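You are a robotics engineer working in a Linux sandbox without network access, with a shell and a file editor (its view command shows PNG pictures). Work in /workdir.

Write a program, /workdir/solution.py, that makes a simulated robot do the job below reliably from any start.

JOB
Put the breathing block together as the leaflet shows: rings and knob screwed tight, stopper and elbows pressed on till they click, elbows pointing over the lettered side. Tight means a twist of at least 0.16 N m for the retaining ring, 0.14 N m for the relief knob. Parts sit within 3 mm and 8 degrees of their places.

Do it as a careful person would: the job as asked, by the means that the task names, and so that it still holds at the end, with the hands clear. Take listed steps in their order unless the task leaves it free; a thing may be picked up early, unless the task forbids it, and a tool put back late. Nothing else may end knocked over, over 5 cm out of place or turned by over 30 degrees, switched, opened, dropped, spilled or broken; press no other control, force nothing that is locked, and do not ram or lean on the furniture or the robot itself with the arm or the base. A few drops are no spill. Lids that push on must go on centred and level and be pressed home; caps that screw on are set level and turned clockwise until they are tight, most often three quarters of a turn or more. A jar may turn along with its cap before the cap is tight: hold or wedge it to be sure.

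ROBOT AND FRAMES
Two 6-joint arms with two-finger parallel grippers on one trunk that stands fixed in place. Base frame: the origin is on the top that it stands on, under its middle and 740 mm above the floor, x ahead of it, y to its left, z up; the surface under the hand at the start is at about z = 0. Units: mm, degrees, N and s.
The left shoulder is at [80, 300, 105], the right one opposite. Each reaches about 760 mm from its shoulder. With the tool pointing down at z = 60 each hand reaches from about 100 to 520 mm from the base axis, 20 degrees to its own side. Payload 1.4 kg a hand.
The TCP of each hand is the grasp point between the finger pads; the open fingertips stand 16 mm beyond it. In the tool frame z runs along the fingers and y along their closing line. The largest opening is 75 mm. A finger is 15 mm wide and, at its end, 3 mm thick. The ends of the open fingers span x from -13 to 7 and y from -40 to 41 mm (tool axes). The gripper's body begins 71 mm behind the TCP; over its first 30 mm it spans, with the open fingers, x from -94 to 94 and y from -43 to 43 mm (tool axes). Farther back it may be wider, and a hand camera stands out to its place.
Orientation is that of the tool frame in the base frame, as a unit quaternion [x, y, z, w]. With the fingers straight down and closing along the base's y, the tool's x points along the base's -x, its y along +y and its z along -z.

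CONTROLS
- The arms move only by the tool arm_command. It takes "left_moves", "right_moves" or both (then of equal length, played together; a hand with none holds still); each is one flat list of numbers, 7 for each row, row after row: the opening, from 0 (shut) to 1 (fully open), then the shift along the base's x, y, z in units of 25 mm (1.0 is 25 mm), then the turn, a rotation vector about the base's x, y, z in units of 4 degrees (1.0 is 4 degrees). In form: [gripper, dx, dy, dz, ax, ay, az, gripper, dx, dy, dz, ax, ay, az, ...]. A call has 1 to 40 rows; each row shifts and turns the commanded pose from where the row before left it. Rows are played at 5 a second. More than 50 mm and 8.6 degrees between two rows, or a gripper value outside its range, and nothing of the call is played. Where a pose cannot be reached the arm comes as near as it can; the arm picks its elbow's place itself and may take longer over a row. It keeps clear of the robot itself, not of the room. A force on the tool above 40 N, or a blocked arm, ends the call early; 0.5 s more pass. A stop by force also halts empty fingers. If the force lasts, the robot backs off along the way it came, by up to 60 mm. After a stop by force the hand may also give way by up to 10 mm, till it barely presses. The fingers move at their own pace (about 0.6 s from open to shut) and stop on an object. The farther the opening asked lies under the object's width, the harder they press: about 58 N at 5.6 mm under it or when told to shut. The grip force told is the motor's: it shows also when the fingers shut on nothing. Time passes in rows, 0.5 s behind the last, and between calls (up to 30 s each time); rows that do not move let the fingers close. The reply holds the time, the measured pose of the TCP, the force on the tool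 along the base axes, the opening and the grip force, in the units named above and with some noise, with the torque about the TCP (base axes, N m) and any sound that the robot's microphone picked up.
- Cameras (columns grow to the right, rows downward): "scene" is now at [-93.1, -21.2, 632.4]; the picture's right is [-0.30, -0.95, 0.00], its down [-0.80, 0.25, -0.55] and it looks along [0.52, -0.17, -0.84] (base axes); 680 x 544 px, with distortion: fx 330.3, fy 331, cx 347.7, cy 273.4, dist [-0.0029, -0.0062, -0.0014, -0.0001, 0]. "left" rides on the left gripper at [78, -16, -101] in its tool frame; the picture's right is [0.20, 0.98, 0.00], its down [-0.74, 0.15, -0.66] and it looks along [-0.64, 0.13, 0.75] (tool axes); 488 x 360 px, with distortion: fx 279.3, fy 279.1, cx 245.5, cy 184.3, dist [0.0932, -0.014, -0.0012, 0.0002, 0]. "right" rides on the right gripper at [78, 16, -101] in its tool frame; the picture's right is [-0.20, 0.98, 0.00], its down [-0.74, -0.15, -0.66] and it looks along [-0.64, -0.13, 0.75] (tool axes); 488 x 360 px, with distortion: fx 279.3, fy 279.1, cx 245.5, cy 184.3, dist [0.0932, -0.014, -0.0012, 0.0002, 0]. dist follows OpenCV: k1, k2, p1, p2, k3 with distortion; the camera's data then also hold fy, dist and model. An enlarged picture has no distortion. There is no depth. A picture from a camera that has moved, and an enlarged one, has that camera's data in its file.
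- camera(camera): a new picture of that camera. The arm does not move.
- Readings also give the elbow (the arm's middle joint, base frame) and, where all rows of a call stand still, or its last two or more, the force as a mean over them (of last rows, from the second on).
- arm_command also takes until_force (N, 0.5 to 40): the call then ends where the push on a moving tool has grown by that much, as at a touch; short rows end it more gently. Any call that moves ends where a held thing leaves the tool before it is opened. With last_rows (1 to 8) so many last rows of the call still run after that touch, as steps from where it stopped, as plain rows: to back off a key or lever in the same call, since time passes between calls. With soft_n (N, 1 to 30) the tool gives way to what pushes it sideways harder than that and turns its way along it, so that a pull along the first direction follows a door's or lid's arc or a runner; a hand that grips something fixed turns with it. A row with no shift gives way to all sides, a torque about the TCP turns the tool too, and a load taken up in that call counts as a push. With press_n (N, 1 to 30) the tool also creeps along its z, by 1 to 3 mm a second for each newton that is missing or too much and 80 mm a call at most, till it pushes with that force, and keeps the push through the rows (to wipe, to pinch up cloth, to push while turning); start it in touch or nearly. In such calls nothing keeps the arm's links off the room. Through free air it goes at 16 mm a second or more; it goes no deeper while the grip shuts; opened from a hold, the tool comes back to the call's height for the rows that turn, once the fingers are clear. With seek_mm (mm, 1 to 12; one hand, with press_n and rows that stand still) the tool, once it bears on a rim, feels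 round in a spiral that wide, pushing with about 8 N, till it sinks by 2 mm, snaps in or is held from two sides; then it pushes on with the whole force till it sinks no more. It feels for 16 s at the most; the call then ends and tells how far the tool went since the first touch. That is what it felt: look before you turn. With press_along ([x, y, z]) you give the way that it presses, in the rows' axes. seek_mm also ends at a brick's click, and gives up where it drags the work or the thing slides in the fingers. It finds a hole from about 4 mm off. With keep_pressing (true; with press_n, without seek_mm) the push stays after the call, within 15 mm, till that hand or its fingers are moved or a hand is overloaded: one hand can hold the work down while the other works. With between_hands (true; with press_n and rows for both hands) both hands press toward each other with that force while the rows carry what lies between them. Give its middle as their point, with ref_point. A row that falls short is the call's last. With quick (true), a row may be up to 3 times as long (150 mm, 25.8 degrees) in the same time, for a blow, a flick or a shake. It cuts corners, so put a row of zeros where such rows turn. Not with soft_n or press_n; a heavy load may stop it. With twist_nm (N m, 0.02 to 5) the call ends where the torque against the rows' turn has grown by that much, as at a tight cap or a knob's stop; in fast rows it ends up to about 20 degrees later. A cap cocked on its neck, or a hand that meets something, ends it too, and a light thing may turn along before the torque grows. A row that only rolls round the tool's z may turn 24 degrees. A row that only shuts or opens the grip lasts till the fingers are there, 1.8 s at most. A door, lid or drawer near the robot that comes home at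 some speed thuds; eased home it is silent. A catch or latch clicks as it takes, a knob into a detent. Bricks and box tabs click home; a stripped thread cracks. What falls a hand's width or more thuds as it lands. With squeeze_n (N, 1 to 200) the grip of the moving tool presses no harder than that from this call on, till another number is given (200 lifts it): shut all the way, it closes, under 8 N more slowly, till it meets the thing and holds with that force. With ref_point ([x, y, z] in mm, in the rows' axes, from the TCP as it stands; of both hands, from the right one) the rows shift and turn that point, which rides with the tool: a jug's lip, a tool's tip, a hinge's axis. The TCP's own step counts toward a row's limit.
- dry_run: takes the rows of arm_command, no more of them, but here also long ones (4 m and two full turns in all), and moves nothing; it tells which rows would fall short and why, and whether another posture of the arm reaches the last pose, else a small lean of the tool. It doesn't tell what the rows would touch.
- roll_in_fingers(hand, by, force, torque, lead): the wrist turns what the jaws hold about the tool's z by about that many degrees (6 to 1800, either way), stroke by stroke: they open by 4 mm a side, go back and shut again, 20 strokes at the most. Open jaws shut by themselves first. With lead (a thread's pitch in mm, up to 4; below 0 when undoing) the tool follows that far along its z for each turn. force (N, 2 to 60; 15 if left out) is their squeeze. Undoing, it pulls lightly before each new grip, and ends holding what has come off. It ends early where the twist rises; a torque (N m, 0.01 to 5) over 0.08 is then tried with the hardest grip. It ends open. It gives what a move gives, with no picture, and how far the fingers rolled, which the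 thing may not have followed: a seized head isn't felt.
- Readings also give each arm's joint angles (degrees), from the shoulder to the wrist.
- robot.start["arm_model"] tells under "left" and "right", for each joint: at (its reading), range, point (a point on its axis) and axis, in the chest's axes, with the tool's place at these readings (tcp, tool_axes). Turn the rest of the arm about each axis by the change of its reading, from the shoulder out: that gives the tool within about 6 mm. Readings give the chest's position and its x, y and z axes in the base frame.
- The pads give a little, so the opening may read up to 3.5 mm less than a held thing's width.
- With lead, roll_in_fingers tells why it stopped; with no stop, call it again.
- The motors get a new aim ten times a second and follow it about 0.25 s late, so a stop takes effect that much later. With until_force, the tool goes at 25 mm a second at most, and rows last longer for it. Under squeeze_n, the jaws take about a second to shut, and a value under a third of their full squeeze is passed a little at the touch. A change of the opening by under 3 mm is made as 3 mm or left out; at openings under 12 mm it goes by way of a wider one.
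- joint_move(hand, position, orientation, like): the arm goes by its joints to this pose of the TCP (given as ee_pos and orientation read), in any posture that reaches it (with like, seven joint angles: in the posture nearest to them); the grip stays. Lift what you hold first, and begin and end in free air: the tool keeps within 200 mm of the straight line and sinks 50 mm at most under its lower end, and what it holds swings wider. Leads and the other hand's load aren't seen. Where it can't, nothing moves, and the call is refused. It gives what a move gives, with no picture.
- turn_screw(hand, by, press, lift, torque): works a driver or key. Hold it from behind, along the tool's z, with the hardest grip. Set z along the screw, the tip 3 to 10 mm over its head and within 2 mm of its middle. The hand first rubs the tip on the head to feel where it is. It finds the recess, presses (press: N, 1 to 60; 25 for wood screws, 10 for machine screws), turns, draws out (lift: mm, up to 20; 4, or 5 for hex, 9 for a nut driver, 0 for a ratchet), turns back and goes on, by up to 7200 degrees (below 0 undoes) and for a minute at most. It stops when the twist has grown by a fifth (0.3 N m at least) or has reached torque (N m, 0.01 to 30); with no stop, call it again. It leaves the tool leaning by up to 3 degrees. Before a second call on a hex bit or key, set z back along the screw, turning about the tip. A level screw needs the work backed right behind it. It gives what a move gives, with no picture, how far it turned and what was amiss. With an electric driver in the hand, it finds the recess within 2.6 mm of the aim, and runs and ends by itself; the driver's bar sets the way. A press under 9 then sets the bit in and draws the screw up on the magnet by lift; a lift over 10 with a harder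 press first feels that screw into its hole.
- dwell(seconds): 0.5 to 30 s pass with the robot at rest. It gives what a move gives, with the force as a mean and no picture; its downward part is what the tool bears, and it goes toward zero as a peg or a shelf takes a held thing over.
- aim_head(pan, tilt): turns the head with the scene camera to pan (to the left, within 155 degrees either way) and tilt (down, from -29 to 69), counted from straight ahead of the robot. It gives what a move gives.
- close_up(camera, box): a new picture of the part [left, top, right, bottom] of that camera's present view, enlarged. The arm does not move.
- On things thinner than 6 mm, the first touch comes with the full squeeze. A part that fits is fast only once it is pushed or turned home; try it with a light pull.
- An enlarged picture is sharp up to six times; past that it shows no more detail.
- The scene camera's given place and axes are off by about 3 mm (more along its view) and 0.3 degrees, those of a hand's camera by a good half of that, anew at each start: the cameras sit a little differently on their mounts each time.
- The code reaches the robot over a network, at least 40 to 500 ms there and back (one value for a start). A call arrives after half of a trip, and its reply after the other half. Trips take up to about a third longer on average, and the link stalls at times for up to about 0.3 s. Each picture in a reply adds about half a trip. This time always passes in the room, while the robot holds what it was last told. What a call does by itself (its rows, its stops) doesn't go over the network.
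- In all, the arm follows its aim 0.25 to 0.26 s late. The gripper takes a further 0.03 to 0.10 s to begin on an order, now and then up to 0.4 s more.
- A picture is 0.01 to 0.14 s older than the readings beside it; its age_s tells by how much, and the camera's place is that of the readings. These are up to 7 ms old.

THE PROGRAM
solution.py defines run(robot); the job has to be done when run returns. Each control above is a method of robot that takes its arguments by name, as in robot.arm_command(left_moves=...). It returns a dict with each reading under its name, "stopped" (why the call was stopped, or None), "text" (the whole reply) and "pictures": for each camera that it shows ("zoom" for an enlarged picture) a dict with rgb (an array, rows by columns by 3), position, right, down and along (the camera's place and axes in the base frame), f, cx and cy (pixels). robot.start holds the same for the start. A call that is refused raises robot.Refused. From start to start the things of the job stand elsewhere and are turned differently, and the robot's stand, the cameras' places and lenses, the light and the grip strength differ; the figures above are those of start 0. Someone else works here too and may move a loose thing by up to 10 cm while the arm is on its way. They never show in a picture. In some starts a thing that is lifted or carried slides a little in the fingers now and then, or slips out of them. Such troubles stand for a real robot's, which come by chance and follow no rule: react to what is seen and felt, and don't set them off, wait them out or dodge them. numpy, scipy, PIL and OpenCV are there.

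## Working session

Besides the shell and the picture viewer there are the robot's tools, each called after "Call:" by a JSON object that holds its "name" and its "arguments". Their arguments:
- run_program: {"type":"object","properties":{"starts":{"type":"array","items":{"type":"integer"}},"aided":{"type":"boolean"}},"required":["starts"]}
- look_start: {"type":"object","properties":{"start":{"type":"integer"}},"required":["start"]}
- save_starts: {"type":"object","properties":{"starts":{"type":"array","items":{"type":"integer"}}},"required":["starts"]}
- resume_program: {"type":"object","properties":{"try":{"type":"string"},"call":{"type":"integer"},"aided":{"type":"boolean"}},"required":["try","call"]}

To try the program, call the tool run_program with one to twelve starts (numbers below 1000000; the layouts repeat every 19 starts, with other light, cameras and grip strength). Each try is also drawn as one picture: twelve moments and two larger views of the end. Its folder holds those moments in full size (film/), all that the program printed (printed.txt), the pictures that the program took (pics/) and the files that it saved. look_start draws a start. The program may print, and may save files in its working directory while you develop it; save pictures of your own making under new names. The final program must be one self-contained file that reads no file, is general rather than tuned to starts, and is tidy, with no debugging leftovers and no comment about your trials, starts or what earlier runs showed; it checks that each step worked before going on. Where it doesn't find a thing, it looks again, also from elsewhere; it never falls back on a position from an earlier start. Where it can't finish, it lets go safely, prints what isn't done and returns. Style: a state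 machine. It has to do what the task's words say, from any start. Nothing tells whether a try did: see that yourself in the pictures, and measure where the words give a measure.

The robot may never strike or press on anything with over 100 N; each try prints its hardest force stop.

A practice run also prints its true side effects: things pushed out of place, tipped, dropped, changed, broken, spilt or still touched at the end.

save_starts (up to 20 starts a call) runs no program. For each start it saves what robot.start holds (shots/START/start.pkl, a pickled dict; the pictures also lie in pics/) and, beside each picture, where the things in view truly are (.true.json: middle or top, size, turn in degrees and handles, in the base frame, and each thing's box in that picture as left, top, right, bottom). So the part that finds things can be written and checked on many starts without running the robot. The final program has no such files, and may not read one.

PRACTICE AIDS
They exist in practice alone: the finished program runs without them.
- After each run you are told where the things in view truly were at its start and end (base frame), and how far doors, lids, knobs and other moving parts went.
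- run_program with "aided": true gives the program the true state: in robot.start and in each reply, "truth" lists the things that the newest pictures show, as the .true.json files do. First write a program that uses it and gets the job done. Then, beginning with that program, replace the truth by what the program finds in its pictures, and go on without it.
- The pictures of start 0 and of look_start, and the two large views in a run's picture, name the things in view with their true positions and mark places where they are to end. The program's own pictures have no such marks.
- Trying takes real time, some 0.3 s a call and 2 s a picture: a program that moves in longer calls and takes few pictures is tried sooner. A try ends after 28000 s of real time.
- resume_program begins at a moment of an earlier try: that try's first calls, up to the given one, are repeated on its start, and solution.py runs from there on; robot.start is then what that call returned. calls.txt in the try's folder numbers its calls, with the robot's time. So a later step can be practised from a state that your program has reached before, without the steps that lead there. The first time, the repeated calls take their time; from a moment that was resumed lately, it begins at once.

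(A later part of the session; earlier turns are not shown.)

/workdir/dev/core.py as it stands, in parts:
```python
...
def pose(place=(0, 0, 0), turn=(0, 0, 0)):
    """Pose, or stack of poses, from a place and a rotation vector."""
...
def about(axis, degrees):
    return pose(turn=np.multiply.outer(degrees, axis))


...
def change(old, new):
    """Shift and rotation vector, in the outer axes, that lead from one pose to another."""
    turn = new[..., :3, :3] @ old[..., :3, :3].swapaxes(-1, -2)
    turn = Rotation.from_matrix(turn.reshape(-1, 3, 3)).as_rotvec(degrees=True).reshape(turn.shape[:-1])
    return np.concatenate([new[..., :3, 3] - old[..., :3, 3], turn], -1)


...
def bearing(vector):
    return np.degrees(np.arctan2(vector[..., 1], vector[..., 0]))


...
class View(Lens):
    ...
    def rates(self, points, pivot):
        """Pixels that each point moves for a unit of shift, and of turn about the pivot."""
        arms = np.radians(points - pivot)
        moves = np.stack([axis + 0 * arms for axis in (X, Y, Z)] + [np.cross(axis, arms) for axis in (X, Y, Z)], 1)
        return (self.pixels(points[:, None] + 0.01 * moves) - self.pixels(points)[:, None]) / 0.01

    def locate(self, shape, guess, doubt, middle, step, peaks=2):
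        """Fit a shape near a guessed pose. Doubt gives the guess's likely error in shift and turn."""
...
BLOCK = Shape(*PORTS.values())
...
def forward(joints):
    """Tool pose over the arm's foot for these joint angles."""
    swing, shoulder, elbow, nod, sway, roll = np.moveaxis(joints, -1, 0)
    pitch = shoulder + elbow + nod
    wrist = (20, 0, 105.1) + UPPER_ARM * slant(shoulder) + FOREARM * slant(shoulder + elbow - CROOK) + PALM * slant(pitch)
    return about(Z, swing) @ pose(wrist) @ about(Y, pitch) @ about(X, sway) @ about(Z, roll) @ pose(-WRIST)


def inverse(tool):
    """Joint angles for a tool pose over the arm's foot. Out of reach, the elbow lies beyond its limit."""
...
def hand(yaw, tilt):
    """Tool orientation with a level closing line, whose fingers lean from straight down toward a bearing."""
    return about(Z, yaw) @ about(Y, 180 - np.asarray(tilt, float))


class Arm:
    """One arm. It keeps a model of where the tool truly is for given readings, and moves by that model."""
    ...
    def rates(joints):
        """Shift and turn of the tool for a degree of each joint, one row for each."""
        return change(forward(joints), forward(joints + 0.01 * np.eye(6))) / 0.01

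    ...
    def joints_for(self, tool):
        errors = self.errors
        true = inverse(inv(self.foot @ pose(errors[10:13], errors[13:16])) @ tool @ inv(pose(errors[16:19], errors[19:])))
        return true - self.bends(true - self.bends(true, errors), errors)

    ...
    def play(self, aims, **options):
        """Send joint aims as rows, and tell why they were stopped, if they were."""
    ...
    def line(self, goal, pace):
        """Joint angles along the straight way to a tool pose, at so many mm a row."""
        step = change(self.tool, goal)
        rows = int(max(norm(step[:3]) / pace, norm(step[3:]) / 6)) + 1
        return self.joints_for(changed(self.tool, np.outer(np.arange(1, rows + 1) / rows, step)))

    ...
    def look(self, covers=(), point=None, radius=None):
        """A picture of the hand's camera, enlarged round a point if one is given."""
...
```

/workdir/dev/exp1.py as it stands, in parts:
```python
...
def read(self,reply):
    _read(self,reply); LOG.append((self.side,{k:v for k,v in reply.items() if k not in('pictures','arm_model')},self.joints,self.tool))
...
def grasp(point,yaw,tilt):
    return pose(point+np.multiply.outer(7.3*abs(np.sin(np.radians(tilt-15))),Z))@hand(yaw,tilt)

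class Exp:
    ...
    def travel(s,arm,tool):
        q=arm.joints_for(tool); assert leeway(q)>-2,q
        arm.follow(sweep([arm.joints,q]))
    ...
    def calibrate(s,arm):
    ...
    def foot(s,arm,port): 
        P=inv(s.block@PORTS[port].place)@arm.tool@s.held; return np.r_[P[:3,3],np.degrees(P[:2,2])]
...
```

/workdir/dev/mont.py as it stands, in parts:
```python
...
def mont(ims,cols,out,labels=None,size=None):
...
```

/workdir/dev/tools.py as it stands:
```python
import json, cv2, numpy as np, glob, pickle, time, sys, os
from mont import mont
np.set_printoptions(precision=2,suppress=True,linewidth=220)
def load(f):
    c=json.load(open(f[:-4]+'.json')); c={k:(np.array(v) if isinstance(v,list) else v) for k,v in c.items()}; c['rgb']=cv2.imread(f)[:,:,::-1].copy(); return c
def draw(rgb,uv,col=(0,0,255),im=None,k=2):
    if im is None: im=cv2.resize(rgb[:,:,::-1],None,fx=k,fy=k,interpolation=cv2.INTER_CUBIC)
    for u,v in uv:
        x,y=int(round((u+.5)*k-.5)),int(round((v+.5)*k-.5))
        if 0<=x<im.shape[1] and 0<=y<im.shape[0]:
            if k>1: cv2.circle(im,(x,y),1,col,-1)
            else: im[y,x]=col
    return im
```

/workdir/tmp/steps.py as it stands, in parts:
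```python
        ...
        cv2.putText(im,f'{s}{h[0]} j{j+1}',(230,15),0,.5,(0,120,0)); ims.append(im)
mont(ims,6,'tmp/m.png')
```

```bash
cd /workdir; cat runs/009_start9/notes.txt | cut -c1-230
```

```text
left mount 0.96 [ 2.98 -2.23 -3.5  -0.01 -0.06  0.07]
 cal 51 [0.51 0.53 0.52 0.6  0.55 0.61] [0.01 0.01 0.   0.01 0.01 0.01]
 cal 51 [0.51 0.53 0.52 0.6  0.55 0.61] [0.12 0.14 0.16 0.06 0.03 0.12]
 cal 51 [0.52 0.53 0.52 0.6  0.55 0.61] [0.33 0.24 0.32 0.08 0.14 0.11]
 cal 51 [0.51 0.53 0.52 0.6  0.55 0.61] [0.31 0.22 0.15 0.05 0.09 0.09]
 err [-0.38 -0.   -0.32  0.69 -0.64 -3.86  0.18  0.    0.04 -0.01  1.57  2.66 -4.05  0.12 -0.5  -0.    0.02 -0.38 -1.69 -0.08  0.04 -0.06]
valve seat left yaw -40 clear 7.34 q [-43.33  -6.55 133.72  37.57   0.17   0.22] t 23.7
  far 0.76 [-0.57 -1.02 -0.06  0.01  0.02  0.  ]
  near 0.74 [-0.1   0.18 -0.12  0.04 -0.07  0.  ]
  at 4 [-1.86  1.55  0.69  0.24  0.55  0.15]
  width 35.9 13.8 [-0.55  1.94  0.58  0.22  0.34  0.17]
  held 0.73 [-0.58  0.71  1.18 -0.12 -0.04  0.  ]
  over EXP valve clear -5.24 [-55.96  38.09  67.98  58.86  -0.33  -2.49]
  block 0.57 [-1.36 -0.61  0.9  -0.08  0.03 -0.19]
  held 0.67 [ 0.02  0.01 -0.01  0.03  0.04 -0.  ]
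   settled 4 [-1.01  1.77 60.52 -0.04 -0.38] F [-1.6  3.1 -1.4] M [-0.02 -0.06  0.04] w 35.9 left joints allow a turn about the tool's z of: [120.0, -120.0]
  block 0.56 [-1.24 -1.12  0.02 -0.15  0.12 -0.09]
  held 0.66 [ 0.04 -0.01 -0.08 -0.01 -0.02  0.  ]
   seen [-0.96  1.21 61.47  0.09 -0.34] F [-1.6  3.1 -1.4] M [-0.02 -0.06  0.04] w 35.9 left joints allow a turn about the tool's z of: [120.0, -120.0]
   to 52.0 [-0.27 -0.12 55.7   0.28 -0.03] F [-3.7  4.2  3.3] M [ 0.07 -0.06  0.  ] w 35.6 left joints allow a turn about the tool's z of: [120.0, -110.0]
   to 47.7 [-0.08 -0.18 54.5   0.27 -0.27] F [ 0.3  0.2 16.7] M [ 0.25 -0.07  0.03] w 35.6 left joints allow a turn about the tool's z of: [120.0, -120.0]
   to 43.5 [ 0.04 -0.52 53.54  0.4  -0.63] F [-1.6  1.3 21.4] M [ 0.26 -0.17  0.04] w 35.6 left joints allow a turn about the tool's z of: [120.0, -120.0]
   to 39.2 [ 0.02 -1.17 52.28  0.45 -0.67] F [-1.6  1.7 24.9] M [ 0.28 -0.19  0.16] w 35.6 left joints allow a turn about the tool's z of: [120.0, -120.0]
  held 0.66 [ 0.03  0.01 -0.   -0.01  0.05  0.  ]
   before release [ 0.02 -1.2  52.27  0.44 -0.63] F [-1.6  1.7 24.9] M [ 0.28 -0.19  0.16] w 35.6 left joints allow a turn about the tool's z of: [120.0, -120.0]
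   open [ 0.09 -0.51 52.85  0.37 -0.67] F [-4.   3.2 24.6] M [ 0.42 -0.34  0.12] w 39.7 left joints allow a turn about the tool's z of: [120.0, -120.0]
  check 0.7 [ 1.04  0.56 -0.08  0.    0.03  0.  ]
valve disc left yaw -20 clear 2.71 q [-26.49 -17.33 144.81  37.48  -0.74  -2.8 ] t 75.9
  far 0.68 [-1.17 -0.55  0.23  0.06  0.   -0.  ]
  near 0.56 [ 0.79  0.21 -0.65  0.16 -0.1   0.  ]
  at 4 [-4.47  3.3  14.1   0.69  1.12 -0.05]
  width 11.1 17.7 [-3.77  2.34 14.37  0.51  1.03 -0.02]
  held 0.66 [-1.25  0.52  0.69  0.16 -0.36  0.  ]
  over EXP valve clear -4.11 [-56.02  38.69  60.72  66.62  -0.46  -2.4 ]
  block 0.52 [-0.37  0.5   0.72  0.04 -0.12  0.07]
  held 0.7 [-0.1   0.04  0.06 -0.15 -0.31  0.  ]
   settled 4 [ 0.29 -0.95 86.21  0.09  0.02] F [ 1.4 -1.4  0.2] M [ 0.01  0.07 -0.06] w 11.1 left joints allow a turn about the tool's z of: [120.0, -120.0]
  block 0.54 [-0.57 -0.57  0.67 -0.06 -0.2   0.03]
  held 0.67 [ 0.03 -0.   -0.02 -0.    0.03 -0.  ]
   seen [-0.13 -1.92 86.28  0.01  0.17] F [ 1.4 -1.4  0.2] M [ 0.01  0.07 -0.06] w 11.1 left joints allow a turn about the tool's z of: [120.0, -120.0]
   to 77.0 [ 0.15 -0.05 77.75 -0.11 -0.15] F [ 3.  -3.9  1.1] M [ 0.01  0.02 -0.01] w 11.1 left joints allow a turn about the tool's z of: [120.0, -120.0]
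   to 72.8 [ 0.39 -2.41 72.45 -0.14  0.03] F [ 1.2  0.1 -1.1] M [0.01 0.04 0.  ] w 11.1 left joints allow a turn about the tool's z of: [120.0, -120.0]
   to 68.7 [-0.82  1.2  70.3   0.14 -0.51] F [-3.2  4.1 -2.2] M [-0.03  0.   -0.02] w 11.1 left joints allow a turn about the tool's z of: [120.0, -120.0]
   to 64.5 [ 0.11 -1.48 65.63  0.05 -0.18] F [ 0.5 -1.4  3.8] M [ 0.07  0.05 -0.02] w 11.1 left joints allow a turn about the tool's z of: [120.0, -120.0]
  held 0.68 [ 0.12 -0.02 -0.15  0.06  0.27 -0.  ]
   before release [ 0.2  -1.6  65.74 -0.13  0.04] F [ 0.5 -1.4  3.8] M [ 0.07  0.05 -0.02] w 11.1 left joints allow a turn about the tool's z of: [120.0, -120.0]
   open [ 0.18 -1.46 65.47 -0.14 -0.03] F [ 2.3 -3.8  4.5] M [0.06 0.06 0.01] w 18.9 left joints allow a turn about the tool's z of: [120.0, -120.0]
  check 0.62 [-0.33  0.32  0.52 -0.07  0.19 -0.  ]
valve dome left yaw -30 clear 18.23 q [-32.96   5.74 120.36  38.65   0.21   0.6 ] t 122.9
  far 0.42 [-2.35  0.94 -1.95  0.45  0.62 -0.  ]
  near 0.39 [ 0.16 -0.37  0.08  0.05  0.09 -0.  ]
  at 4 [-0.28  1.07  1.44 -0.2  -0.29 -0.01]
  width 44.3 12.1 [ 0.18  0.68  1.51 -0.23 -0.3   0.1 ]
  held 0.35 [-1.16  0.39  0.32 -0.02  0.01  0.  ]
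  over EXP valve clear 3.04 [-56.    36.41  68.    58.85  -0.62  -2.43]
  block 0.55 [-0.62  0.13  1.06 -0.08  0.04  0.  ]
  held 0.34 [ 0.06  0.02 -0.18 -0.06 -0.12  0.  ]
   settled 4 [-0.06 -0.22 67.39 -0.05  0.11] F [ 2.6 -4.   0. ] M [0.03 0.01 0.05] w 44.3 left joints allow a turn about the tool's z of: [120.0, -120.0]
  block 0.55 [-0.45 -0.44  0.93 -0.16 -0.02 -0.06]
  held 0.34 [ 0.05 -0.01 -0.1  -0.05  0.01  0.  ]
   seen [ 0.03 -0.85 67.62 -0.05  0.23] F [ 2.6 -4.   0. ] M [0.03 0.01 0.05] w 44.3 left joints allow a turn about the tool's z of: [120.0, -120.0]
   to 62.0 [ 0.67 -0.92 62.3  -0.06  0.17] F [ 3.2 -3.4  0.4] M [ 0.06 -0.02  0.04] w 44.3 left joints allow a turn about the tool's z of: [120.0, -120.0]
   to 57.0 [ 0.36 -1.1  56.06  0.01  0.18] F [ 2.4 -3.4  0.2] M [ 0.03 -0.01 -0.02] w 44.3 left joints allow a turn about the tool's z of: [120.0, -120.0]
   to 52.0 [ 0.55 -2.22 51.12 -0.07  0.44] F [ 2.  -3.4  1. ] M [ 0.01  0.02 -0.04] w 44.3 left joints allow a turn about the tool's z of: [120.0, -120.0]
   to 47.0 [ 1.3  -2.18 49.38 -0.08  0.11] F [ 2.1 -2.6  5.9] M [ 0.06 -0.02 -0.01] w 44.3 left joints allow a turn about the tool's z of: [120.0, -120.0]
  held 0.31 [ 0.02  0.01 -0.13 -0.   -0.08  0.  ]
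   before release [ 1.31 -2.23 49.51 -0.04  0.05] F [ 2.1 -2.6  5.9] M [ 0.06 -0.02 -0.01] w 44.3 left joints allow a turn about the tool's z of: [120.0, -120.0]
   open [ 1.31 -2.23 49.51 -0.04  0.05] F [ 2.  -2.2  5.3] M [ 0.09 -0.06 -0.02] w 44.3 left joints allow a turn about the tool's z of: [120.0, -120.0]
  check 0.43 [-1.    0.11 -0.75  0.63  0.51 -0.  ]
relief poppet left yaw -20 clear 14.66 q [-18.92  21.09 101.12  42.53   1.17   4.53] t 170.3
  far 0.64 [ 1.   -0.57 -1.31  0.15 -0.65 -0.  ]
  near 0.65 [ 0.2  -0.24 -0.27 -0.1  -0.28  0.  ]
  at 4 [-0.45  0.24  1.57 -0.03  0.09  0.07]
  width 11.3 15.1 [ 0.46  0.61  1.7   0.06 -0.2   0.17]
  held 0.67 [-1.62  0.93  0.5  -0.14 -0.17 -0.  ]
  over relief clear -6.99 [-66.1   32.68  75.38  57.14   1.18   3.17]
  block 0.51 [-0.04  0.91  0.71  0.02 -0.08  0.07]
  held 0.62 [ 0.28 -0.06 -0.59 -0.19 -0.35 -0.  ]
   settled 4 [ 0.76  2.84 66.45 -0.07 -0.52] F [-1.5  3.1 -2.8] M [ 0.02 -0.03  0.02] w 11.3 left joints allow a turn about the tool's z of: [120.0, -120.0]
  block 0.52 [-0.46 -0.22  0.21 -0.03  0.07  0.02]
  held 0.62 [-0.25  0.09  0.65  0.06  0.49 -0.  ]
   seen [-0.02  2.2  66.38 -0.07 -0.04] F [-1.5  3.1 -2.8] M [ 0.02 -0.03  0.02] w 11.3 left joints allow a turn about the tool's z of: [120.0, -120.0]
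   to 58.0 [ 0.3  -2.04 60.79  0.08 -0.26] F [ 1.3 -4.3  6.3] M [0.04 0.03 0.  ] w 11.3 left joints allow a turn about the tool's z of: [120.0, -120.0]
   to 51.7 [ 0.35 -1.67 58.96  0.19 -0.96] F [ 0.  -0.1 16.3] M [ 0.2   0.07 -0.01] w 11.3 left joints allow a turn about the tool's z of: [120.0, -120.0]
   to 45.5 [ 0.35 -1.26 57.56  0.29 -1.57] F [-0.7  3.3 23.5] M [ 0.22  0.17 -0.01] w 11.3 left joints allow a turn about the tool's z of: [120.0, -120.0]
   to 39.2 [ 0.8  -1.51 52.6   0.2  -1.44] F [-1.2  3.3 25.6] M [ 0.22  0.27 -0.02] w 11.3 left joints allow a turn about the tool's z of: [120.0, -120.0]
  held 0.58 [ 0.98  0.02 -0.12  0.27  9.89 -0.01]
   before release [ 0.98 -2.46 52.45 -2.11  8.15] F [-1.2  3.3 25.6] M [ 0.22  0.27 -0.02] w 11.3 left joints allow a turn about the tool's z of: [120.0, -120.0]
   open [-0.33  1.61 51.98 -1.83  7.59] F [-1.7  4.6 21.7] M [ 0.01 -0.11 -0.01] w 16.2 left joints allow a turn about the tool's z of: [120.0, -120.0]
  check 0.66 [ 0.37 -1.11 -1.1  -0.4  -0.18 -0.  ]
relief spring left yaw -10 clear 7.54 q [-10.65  16.01 108.54  40.25   0.66   2.87] t 226.0
  far 0.48 [ 2.01 -1.44 -2.96  0.07 -0.93  0.  ]
  near 0.41 [ 0.67  0.54  0.46  0.   -0.29 -0.  ]
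  at 4 [ 1.87 -0.62  0.97 -0.06 -0.45 -0.07]
  width 19.2 11.7 [ 2.42 -0.4   0.8   0.05 -0.46 -0.04]
  held 0.58 [ 1.92  0.61 -2.3  -0.02  1.5   0.  ]
  over relief clear -4.71 [-66.08  32.52  76.12  55.07  -0.79  -3.35]
  block 0.52 [ 0.06  0.58  0.74  0.01 -0.03  0.09]
  held 0.6 [ 0.04  0.02 -0.01 -0.09  0.06 -0.  ]
   settled 4 [ 0.39 -1.69 72.81 -0.08  0.27] F [-0.2  1.2 -2.2] M [ 0.02 -0.02 -0.04] w 19.2 left joints allow a turn about the tool's z of: [120.0, -110.0]
  block 0.52 [-0.33 -0.4   0.53 -0.03 -0.03  0.05]
  held 0.6 [ 0.01  0.01 -0.01 -0.01 -0.02  0.  ]
   seen [-0.2  -2.56 73.03 -0.06  0.3 ] F [-0.2  1.2 -2.2] M [ 0.02 -0.02 -0.04] w 19.2 left joints allow a turn about the tool's z of: [120.0, -110.0]
   to 68.0 [-0.77  0.2  70.42  0.   -0.14] F [-0.6  1.   0.5] M [ 0.02  0.01 -0.01] w 18.9 left joints allow a turn about the tool's z of: [120.0, -110.0]
   to 59.4 [-0.01 -1.05 61.46  0.09 -0.27] F [ 0.8 -2.9  5.8] M [0.1  0.02 0.03] w 18.9 left joints allow a turn about the tool's z of: [120.0, -110.0]
   to 50.8 [ 0.03 -1.36 59.68  0.16 -0.81] F [ 0.3 -1.  16.2] M [ 0.18 -0.11  0.03] w 18.9 left joints allow a turn about the tool's z of: [120.0, -120.0]
   to 42.2 [-0.38 -2.66 56.22  0.58 -1.02] F [-1.9  3.5 26.1] M [ 0.29 -0.16  0.06] w 18.9 left joints allow a turn about the tool's z of: [120.0, -110.0]
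  held 0.62 [ 0.03  0.   -0.05  0.04  0.01 -0.  ]
   before release [-0.37 -2.7  56.25  0.54 -1.03] F [-1.9  3.5 26.1] M [ 0.29 -0.16  0.06] w 18.9 left joints allow a turn about the tool's z of: [120.0, -110.0]
   open [-0.12 -1.23 56.61  0.33 -1.2 ] F [-1.2  6.6 24.7] M [-0.1   0.31 -0.07] w 27.8 left joints allow a turn about the tool's z of: [120.0, -110.0]
  check 0.57 [-0.04 -0.47 -0.81  0.   -0.14  0.  ]
flow sensor left yaw 40 clear 13.54 q [ -1.31 -23.8  145.83  46.62  -9.1  -36.79] t 277.6
  far 0.72 [-1.98 -1.18  0.12  0.16  0.29  0.  ]
  near 0.72 [ 0.52 -0.   -0.11  0.09 -0.04 -0.  ]
  at 4 [-3.6   0.3   1.3   0.24  0.57 -0.14]
  width 17.3 9.6 [-2.61 -0.3   1.17 -0.1   0.41 -0.07]
  held 0.74 [-0.24  0.51  0.45 -0.05 -0.03  0.  ]
  over EXP clear -1.72 [-52.04  22.44  92.12  50.33   0.63   1.53]
  block 0.55 [ 0.13  0.28 -0.35 -0.   -0.05 -0.03]
  held 0.78 [ 0.11 -0.05 -0.07  0.13  0.15 -0.  ]
   settled 4 [ 2.18 -3.79 54.21 -0.3   0.81] F [-0.2 -0.5  3.6] M [ 0.07  0.09 -0.02] w 17.3 left joints allow a turn about the tool's z of: [120.0, -120.0]
  block 0.56 [-0.51 -1.09 -0.5  -0.11 -0.12 -0.14]
  held 0.75 [ 0.02  0.04 -0.17 -0.05  0.47  0.  ]
   seen [ 1.27 -5.06 54.53 -0.52  1.37] F [-0.2 -0.5  3.6] M [ 0.07  0.09 -0.02] w 17.3 left joints allow a turn about the tool's z of: [120.0, -120.0]
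   to 50.0 [ 1.53 -4.95 53.59 -0.37  0.65] F [-1.1  2.3 14.4] M [-0.01  0.14 -0.07] w 17.3 left joints allow a turn about the tool's z of: [120.0, -120.0]
   to 46.4 [ 1.6  -5.59 52.22 -0.03  0.13] F [-2.6  2.8 25.8] M [ 0.    0.25 -0.06] w 17.3 left joints allow a turn about the tool's z of: [120.0, -120.0]
   to 42.8 [ 1.87 -5.94 49.5  -0.02  0.12] F [-2.8  4.7 26.6] M [ 0.04  0.24 -0.09] w 17.3 left joints allow a turn about the tool's z of: [120.0, -120.0]
   to 39.2 [ 2.49 -5.92 47.85 -0.01  0.08] F [-3.2  6.3 29.3] M [-0.04  0.21 -0.06] w 17.3 left joints allow a turn about the tool's z of: [120.0, -120.0]
  held 0.76 [ 0.03 -0.04 -0.03  0.09  0.16 -0.  ]
   before release [ 2.54 -5.93 47.87 -0.16  0.18] F [-3.2  6.3 29.3] M [-0.04  0.21 -0.06] w 17.3 left joints allow a turn about the tool's z of: [120.0, -120.0]
   open [ 1.56 -6.75 46.86  0.04  0.47] F [-1.6  4.6 27. ] M [-0.12  0.28 -0.09] w 25.9 left joints allow a turn about the tool's z of: [120.0, -120.0]
  check 0.18 [ 0.46  0.26 -3.62  1.23 -0.7   0.  ]
retaining ring left yaw -10 clear 0.71 q [-17.37  -0.65 131.41  34.22  -1.03  -3.63] t 331.9
  far 0.72 [-2.32  0.44  1.1   0.14 -0.06  0.  ]
  near 0.67 [ 0.16  0.08 -0.46  0.1  -0.09  0.  ]
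  at 4 [-4.95  1.95 11.68  0.3   0.47  0.09]
  width 54.3 15.4 [-4.23  1.66 11.83  0.23  0.4   0.19]
  held 0.61 [ 0.64  0.39  0.97 -0.03 -0.12  0.  ]
  over EXP valve clear 6.27 [-55.96  37.89  67.13  60.13  -0.4   -2.52]
  block 0.52 [ 0.16  0.18 -0.5   0.02 -0.04  0.05]
  held 0.68 [-0.67  0.02 -0.94 -0.15 -1.32  0.  ]
   settled 4 [-0.81  0.71 70.34  0.1   0.39] F [-0.8  0.3 -0.1] M [-0.02  0.    0.03] w 54.0 left joints allow a turn about the tool's z of: [120.0, -120.0] | stops so far: 2, the hardest at 48 N
  block 0.53 [-0.3  -0.11  0.22 -0.05  0.01  0.02]
  held 0.66 [ 0.35  0.3  -1.48 -1.98  3.23  0.  ]
   seen [-1.25 -0.19 70.98  0.34  4.21] F [-0.8  0.3 -0.1] M [-0.02  0.    0.03] w 54.0 left joints allow a turn about the tool's z of: [120.0, -120.0] | stops so far: 2, the hardest at 48 N
   to 68.0 [-1.07 -2.93 63.88  0.09  1.08] F [ 2.3 -4.1  0.4] M [ 0.02 -0.02  0.04] w 54.0 left joints allow a turn about the tool's z of: [120.0, -120.0] | stops so far: 2, the hardest at 48 N
   to 60.3 [ 0.09 -2.   56.95  0.03  0.23] F [ 2.7 -3.   1.8] M [ 0.04  0.01 -0.03] w 54.0 left joints allow a turn about the tool's z of: [120.0, -120.0] | stops so far: 2, the hardest at 48 N
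   to 52.7 [ 0.15 -1.18 53.01  0.1  -0.31] F [ 0.2 -2.9 10.4] M [ 0.23 -0.13 -0.01] w 54.3 left joints allow a turn about the tool's z of: [120.0, -120.0] | stops so far: 2, the hardest at 48 N
   to 45.0 [ 0.22 -1.25 51.28  0.37 -0.76] F [-3.2  2.2 16.1] M [ 0.01 -0.14 -0.08] w 54.3 left joints allow a turn about the tool's z of: [120.0, -120.0] | stops so far: 2, the hardest at 48 N
  held 0.54 [ 0.29  0.03  0.05 -0.08  0.95  0.  ]
   before release [ 0.32 -1.49 51.15  0.    0.12] F [-3.2  2.2 16.1] M [ 0.01 -0.14 -0.08] w 54.3 left joints allow a turn about the tool's z of: [120.0, -120.0] | stops so far: 2, the hardest at 48 N
   open [ 0.55 -3.01 43.79 -0.34  0.98] F [-2.4  1.6  6.7] M [ 0.17 -0.14  0.  ] w 62.9 left joints allow a turn about the tool's z of: [120.0, -120.0] | stops so far: 2, the hardest at 48 N
  check 0.64 [-0.47  0.02  7.9  -0.2  -0.24  0.  ]
```

```bash
cd /workdir && sed -i 's/^    return pose(point+np.multiply.outer(7.3\*abs(np.sin(np.radians(tilt-15))),Z))@hand(yaw,tilt)$/&@pose(-TIP)/' dev/exp1.py && grep -n "pose(-TIP)" dev/exp1.py
cat > solution.py <<'E'
import sys; sys.path.insert(0,'/workdir/dev')
from exp1 import *
def run(robot):
    e=Exp(robot,robot.start['truth']); D=[]
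    try:
        A=e.arms['left' if e.bench.block[1,3]>-60 else 'right']; e.calibrate(A)
        mid=e.bench.block[:3,3]; az=bearing(mid-A.foot[:3,3])
        e.travel(A,pose(mid+Z*115)@about(Z,az)@pose((-25,0,0))@hand(0,15))
        rng=np.random.default_rng(1); q0=A.aim.copy(); T0=forward(q0)
        for k in range(48):
            if k<24: q=q0+rng.normal(size=6)*[.25,.4,.4,.6,.6,.6]
            else: q=inverse(pose(rng.normal(size=3)*(1.5,1.5,1.5 if k<36 else 6))@T0)
            A.play(np.array([q,q])); rec=[(A.reply['t'],A.joints,A.force,A.moment)]
            for i in range(3):
                if i==1: v=A.look(); f=v.locate(BLOCK,e.bench.block,(3,3,3,1,1,1),Z*50,2.0); S=e.bench.block@inv(f.place)@A.tool
                A.read(robot.dwell(seconds=0.5)); rec.append((A.reply['t'],A.joints,A.force,A.moment))
            D.append((q,rec,A.joints_for(S),f.score))
    finally:
        pickle.dump(D,open('steps.pkl','wb'))
E
```

```text
21:    return pose(point+np.multiply.outer(7.3*abs(np.sin(np.radians(tilt-15))),Z))@hand(yaw,tilt)@pose(-TIP)
```

Call:
{"name": "run_program", "arguments": {"starts": [9,2], "aided": true}}

```text
start 9: the program ran to its end; ended at 335 s after 254 calls; force stops 0; side effects: none; picture: runs/010_start9/film.png
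truly, at the start (base frame, mm): breathing block middle [306.0, -48.0, 31.0], turned -168.0 degrees; valve seat middle [234.0, 135.0, 29.0], turned -88.0 degrees; valve disc middle [231.0, 215.0, 14.0], turned -88.0 degrees; valve dome middle [310.0, 137.0, 27.0], turned -88.0 degrees; flow sensor middle [228.0, 297.0, 22.0], turned -88.0 degrees; valve seat middle [248.0, -261.0, 29.0], turned -86.0 degrees; valve disc middle [270.0, -365.0, 14.0], turned 164.0 degrees; flow sensor middle [430.0, -400.0, 22.0], turned 42.0 degrees; relief poppet middle [413.0, 178.0, 24.0], turned 108.0 degrees; relief spring middle [402.0, 235.0, 23.0], turned -99.0 degrees; retaining ring middle [309.0, 222.0, 16.0], turned -88.0 degrees; hose elbow middle [386.0, 300.0, 27.0], turned -35.0 degrees; retaining ring middle [332.0, -340.0, 16.0], turned -86.0 degrees; hose elbow middle [370.0, -439.0, 27.0], turned -29.0 degrees; relief knob middle [402.0, -258.0, 24.0], turned -86.0 degrees; port stopper middle [242.0, -183.0, 11.0], turned 74.0 degrees
truly, at the end (base frame, mm): breathing block middle [306.0, -48.0, 31.0], turned -168.0 degrees; valve seat middle [234.0, 135.0, 29.0], turned -88.0 degrees; valve disc middle [231.0, 215.0, 14.0], turned -88.0 degrees; valve dome middle [310.0, 137.0, 27.0], turned -88.0 degrees; flow sensor middle [228.0, 297.0, 22.0], turned -88.0 degrees; valve seat middle [248.0, -261.0, 29.0], turned -86.0 degrees; valve disc middle [270.0, -365.0, 14.0], turned 164.0 degrees; valve dome middle [266.0, -426.0, 27.0], turned 136.0 degrees; flow sensor middle [430.0, -400.0, 22.0], turned 42.0 degrees; relief poppet middle [413.0, 178.0, 24.0], turned 108.0 degrees; relief spring middle [402.0, 235.0, 23.0], turned -99.0 degrees; retaining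 ring middle [309.0, 222.0, 16.0], turned -88.0 degrees; hose elbow middle [386.0, 300.0, 27.0], turned -35.0 degrees; retaining ring middle [332.0, -340.0, 16.0], turned -86.0 degrees; hose elbow middle [370.0, -439.0, 27.0], turned -29.0 degrees; relief knob middle [402.0, -258.0, 24.0], turned -86.0 degrees

start 2: the program ran to its end; ended at 239 s after 254 calls; force stops 0; side effects: none; picture: runs/010_start2/film.png
truly, at the start (base frame, mm): breathing block middle [352.0, -95.0, 31.0], turned 139.0 degrees; valve seat middle [285.0, 139.0, 29.0], turned 172.0 degrees; valve disc middle [420.0, 327.0, 14.0], turned -82.0 degrees; valve dome middle [403.0, 105.0, 27.0], turned -50.0 degrees; flow sensor middle [294.0, 194.0, 22.0], turned -33.0 degrees; valve seat middle [291.0, -328.0, 29.0], turned -84.0 degrees; valve dome middle [357.0, -312.0, 27.0], turned 95.0 degrees; relief poppet middle [435.0, 268.0, 24.0], turned -108.0 degrees; relief spring middle [347.0, 95.0, 23.0], turned -65.0 degrees; retaining ring middle [358.0, 205.0, 16.0], turned 39.0 degrees; hose elbow middle [313.0, 307.0, 27.0], turned -7.0 degrees; retaining ring middle [377.0, -405.0, 16.0], turned -84.0 degrees; hose elbow middle [458.0, -477.0, 27.0], turned 175.0 degrees; relief knob middle [445.0, -346.0, 24.0], turned 155.0 degrees; port stopper middle [455.0, -402.0, 19.0], turned -84.0 degrees; block valve tray middle [341.0, 209.0, 7.0], turned -86.0 degrees
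truly, at the end (base frame, mm): breathing block middle [352.0, -95.0, 31.0], turned 139.0 degrees; valve seat middle [285.0, 139.0, 29.0], turned 172.0 degrees; valve disc middle [420.0, 327.0, 14.0], turned -82.0 degrees; valve dome middle [403.0, 105.0, 27.0], turned -50.0 degrees; flow sensor middle [294.0, 194.0, 22.0], turned -33.0 degrees; valve seat middle [291.0, -328.0, 29.0], turned -84.0 degrees; valve dome middle [357.0, -312.0, 27.0], turned 95.0 degrees; relief poppet middle [435.0, 268.0, 24.0], turned -108.0 degrees; relief spring middle [347.0, 95.0, 23.0], turned -65.0 degrees; retaining ring middle [358.0, 205.0, 16.0], turned 39.0 degrees; hose elbow middle [313.0, 307.0, 27.0], turned -7.0 degrees; retaining ring middle [377.0, -405.0, 16.0], turned -84.0 degrees; hose elbow middle [458.0, -477.0, 27.0], turned 175.0 degrees; relief knob middle [445.0, -346.0, 24.0], turned 155.0 degrees; port stopper middle [455.0, -402.0, 19.0], turned -84.0 degrees; block valve tray middle [341.0, 209.0, 7.0], turned -86.0 degrees
```

```bash
cd /workdir && cat > tmp/st2.py <<'E'
import sys; sys.path.insert(0,'dev')
from core import *; from tools import *
def scatter(x,y,xr,yr,label,col=None):
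    im=np.full((220,300,3),255,np.uint8); cv2.line(im,(150,0),(150,220),(200,200,200)); cv2.line(im,(0,110),(300,110),(200,200,200))
    for i,(a,b) in enumerate(zip(x,y)): cv2.circle(im,(int(150+a/xr*145),int(110-b/yr*105)),2,(0,0,255) if i>=23 else (255,0,0),-1)
    cv2.putText(im,f'{label} x{xr} y{yr:.2f}',(2,12),0,.42,(0,0,0)); return im
ims=[]
for r in sorted(glob.glob('runs/010_*')):
    D=pickle.load(open(r+'/steps.pkl','rb')); C=np.array([d[0] for d in D]); Q=np.array([[x[1] for x in d[1]] for d in D]); S=np.array([d[2] for d in D])
    TQ=np.array([[Arm.rates(x[1])@np.r_[x[2]*57.3/1000,x[3]] for x in d[1]] for d in D])
    print(r,'t',np.diff([x[0] for x in D[3][1]]),'drift',[(Q[:,i+1]-Q[:,i]).std(0) for i in range(3)])
    lag=C-Q[:,1]; dq=np.diff(Q[:,1],axis=0)
    ims+=[scatter(dq[:,j],lag[1:,j],1.2,1.0,f'lag vs dq j{j+1}') for j in range(6)]
    ims+=[scatter(lag[1:,j],-TQ[1:,1:,j].mean(1),1.0,abs(TQ[:,:,j]).max(),f'tq vs lag j{j+1}') for j in range(6)]
    ims+=[scatter(dq[:,j],(S-Q[:,1:3].mean(1))[1:,j],1.2,.4,f'true-read j{j+1}') for j in range(6)]
mont(ims,6,'tmp/m.png')
E
python tmp/st2.py
```

```text
runs/010_start2 t [1.1 1.3 1.1] drift [array([0.02, 0.02, 0.02, 0.05, 0.05, 0.02]), array([0., 0., 0., 0., 0., 0.]), array([0., 0., 0., 0., 0., 0.])]
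runs/010_start9 t [1.5 2.  1.5] drift [array([0.02, 0.02, 0.05, 0.06, 0.02, 0.01]), array([0.  , 0.  , 0.  , 0.  , 0.  , 0.01]), array([0., 0., 0., 0., 0., 0.])]
```

View /workdir/tmp/m.png

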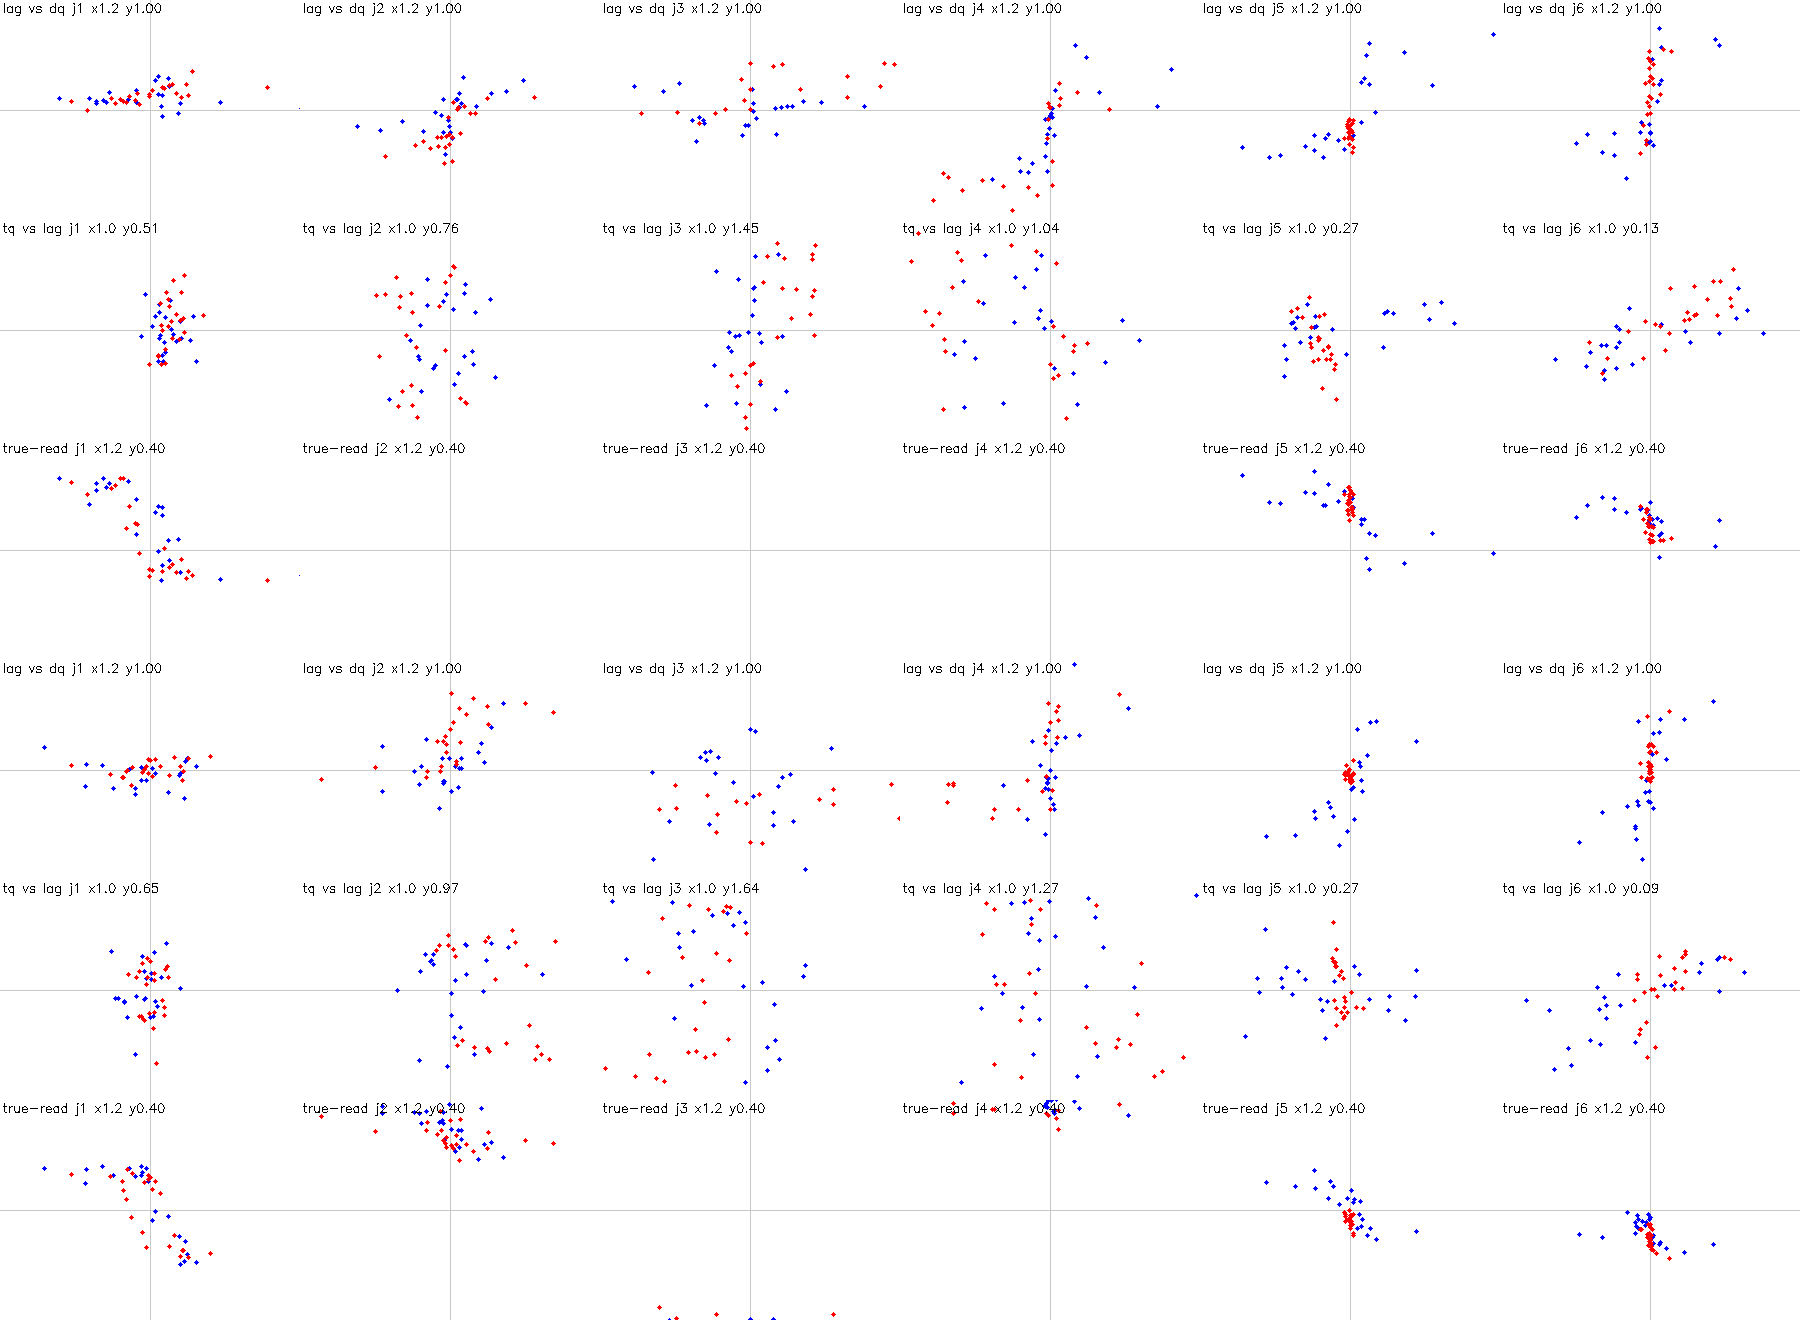

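```bash
cd /workdir && cat > tmp/st3.py <<'E'
exec(open('tmp/st2.py').read().split('ims=[]')[0])
def series(ys,yr,label):
    im=np.full((170,900,3),255,np.uint8); cv2.line(im,(0,85),(900,85),(200,200,200))
    for y,col in zip(ys,((0,0,0),(255,0,0),(0,0,255),(0,160,0))): cv2.polylines(im,[np.c_[8+np.arange(len(y))*18.5,85-y/yr*80].astype(np.int32)],False,col,1,cv2.LINE_AA)
    cv2.putText(im,f'{label} +-{yr}',(2,12),0,.42,(0,0,0)); return im
ims=[]
for r in sorted(glob.glob('runs/010_*')):
    D=pickle.load(open(r+'/steps.pkl','rb')); C=np.array([d[0] for d in D]); Q=np.array([d[1][1][1] for d in D]); S=np.array([d[2] for d in D])
    R=about(Z,-C[:,0].mean()); T0=R@forward(C.mean(0)); c,q,s=[change(T0,R@forward(a)) for a in (C,Q,S)]; F=np.array([d[1][1][2] for d in D])@R[:3,:3].T
    print(r,C.mean(0),'\n cmd-read',(c-q).mean(0),(c-q)[24:].std(0),'\n true-read',(s-q).mean(0),(s-q)[24:].std(0),'\n cmd-true',(c-s)[24:].std(0))
    s-=(s-q).mean(0)
    ims.append([series([c[:,j],(q-c)[:,j],(s-c)[:,j]]+([F[:,j]/2] if j<3 else []),5 if j<3 else 1.5,n) for j,n in enumerate(('rad','tan','z','rx','ry'))])
mont([i for p in zip(*ims) for i in p],2,'tmp/m.png')
E
python tmp/st3.py
```

```text
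runs/010_start2 [35.7   8.84 96.21 59.19 -0.59 -2.91] 
 cmd-read [ 0.65  1.2   0.29  0.15 -0.27  0.1 ] [1.17 0.47 1.19 0.02 0.29 0.25] 
 true-read [ 0.89  0.05  0.04 -0.12  0.43 -0.07] [0.12 0.8  0.23 0.03 0.05 0.11] 
 cmd-true [1.19 1.16 1.4  0.04 0.31 0.2 ]
runs/010_start9 [-54.65  25.14  75.05  63.96   0.85   3.1 ] 
 cmd-read [ 0.95  0.18  0.14  0.1  -0.06  0.03] [1.58 0.51 1.2  0.02 0.41 0.16] 
 true-read [ 0.16  0.09  0.1  -0.01  0.24  0.11] [0.12 0.88 0.3  0.02 0.04 0.11] 
 cmd-true [1.65 1.04 1.45 0.02 0.44 0.1 ]
```

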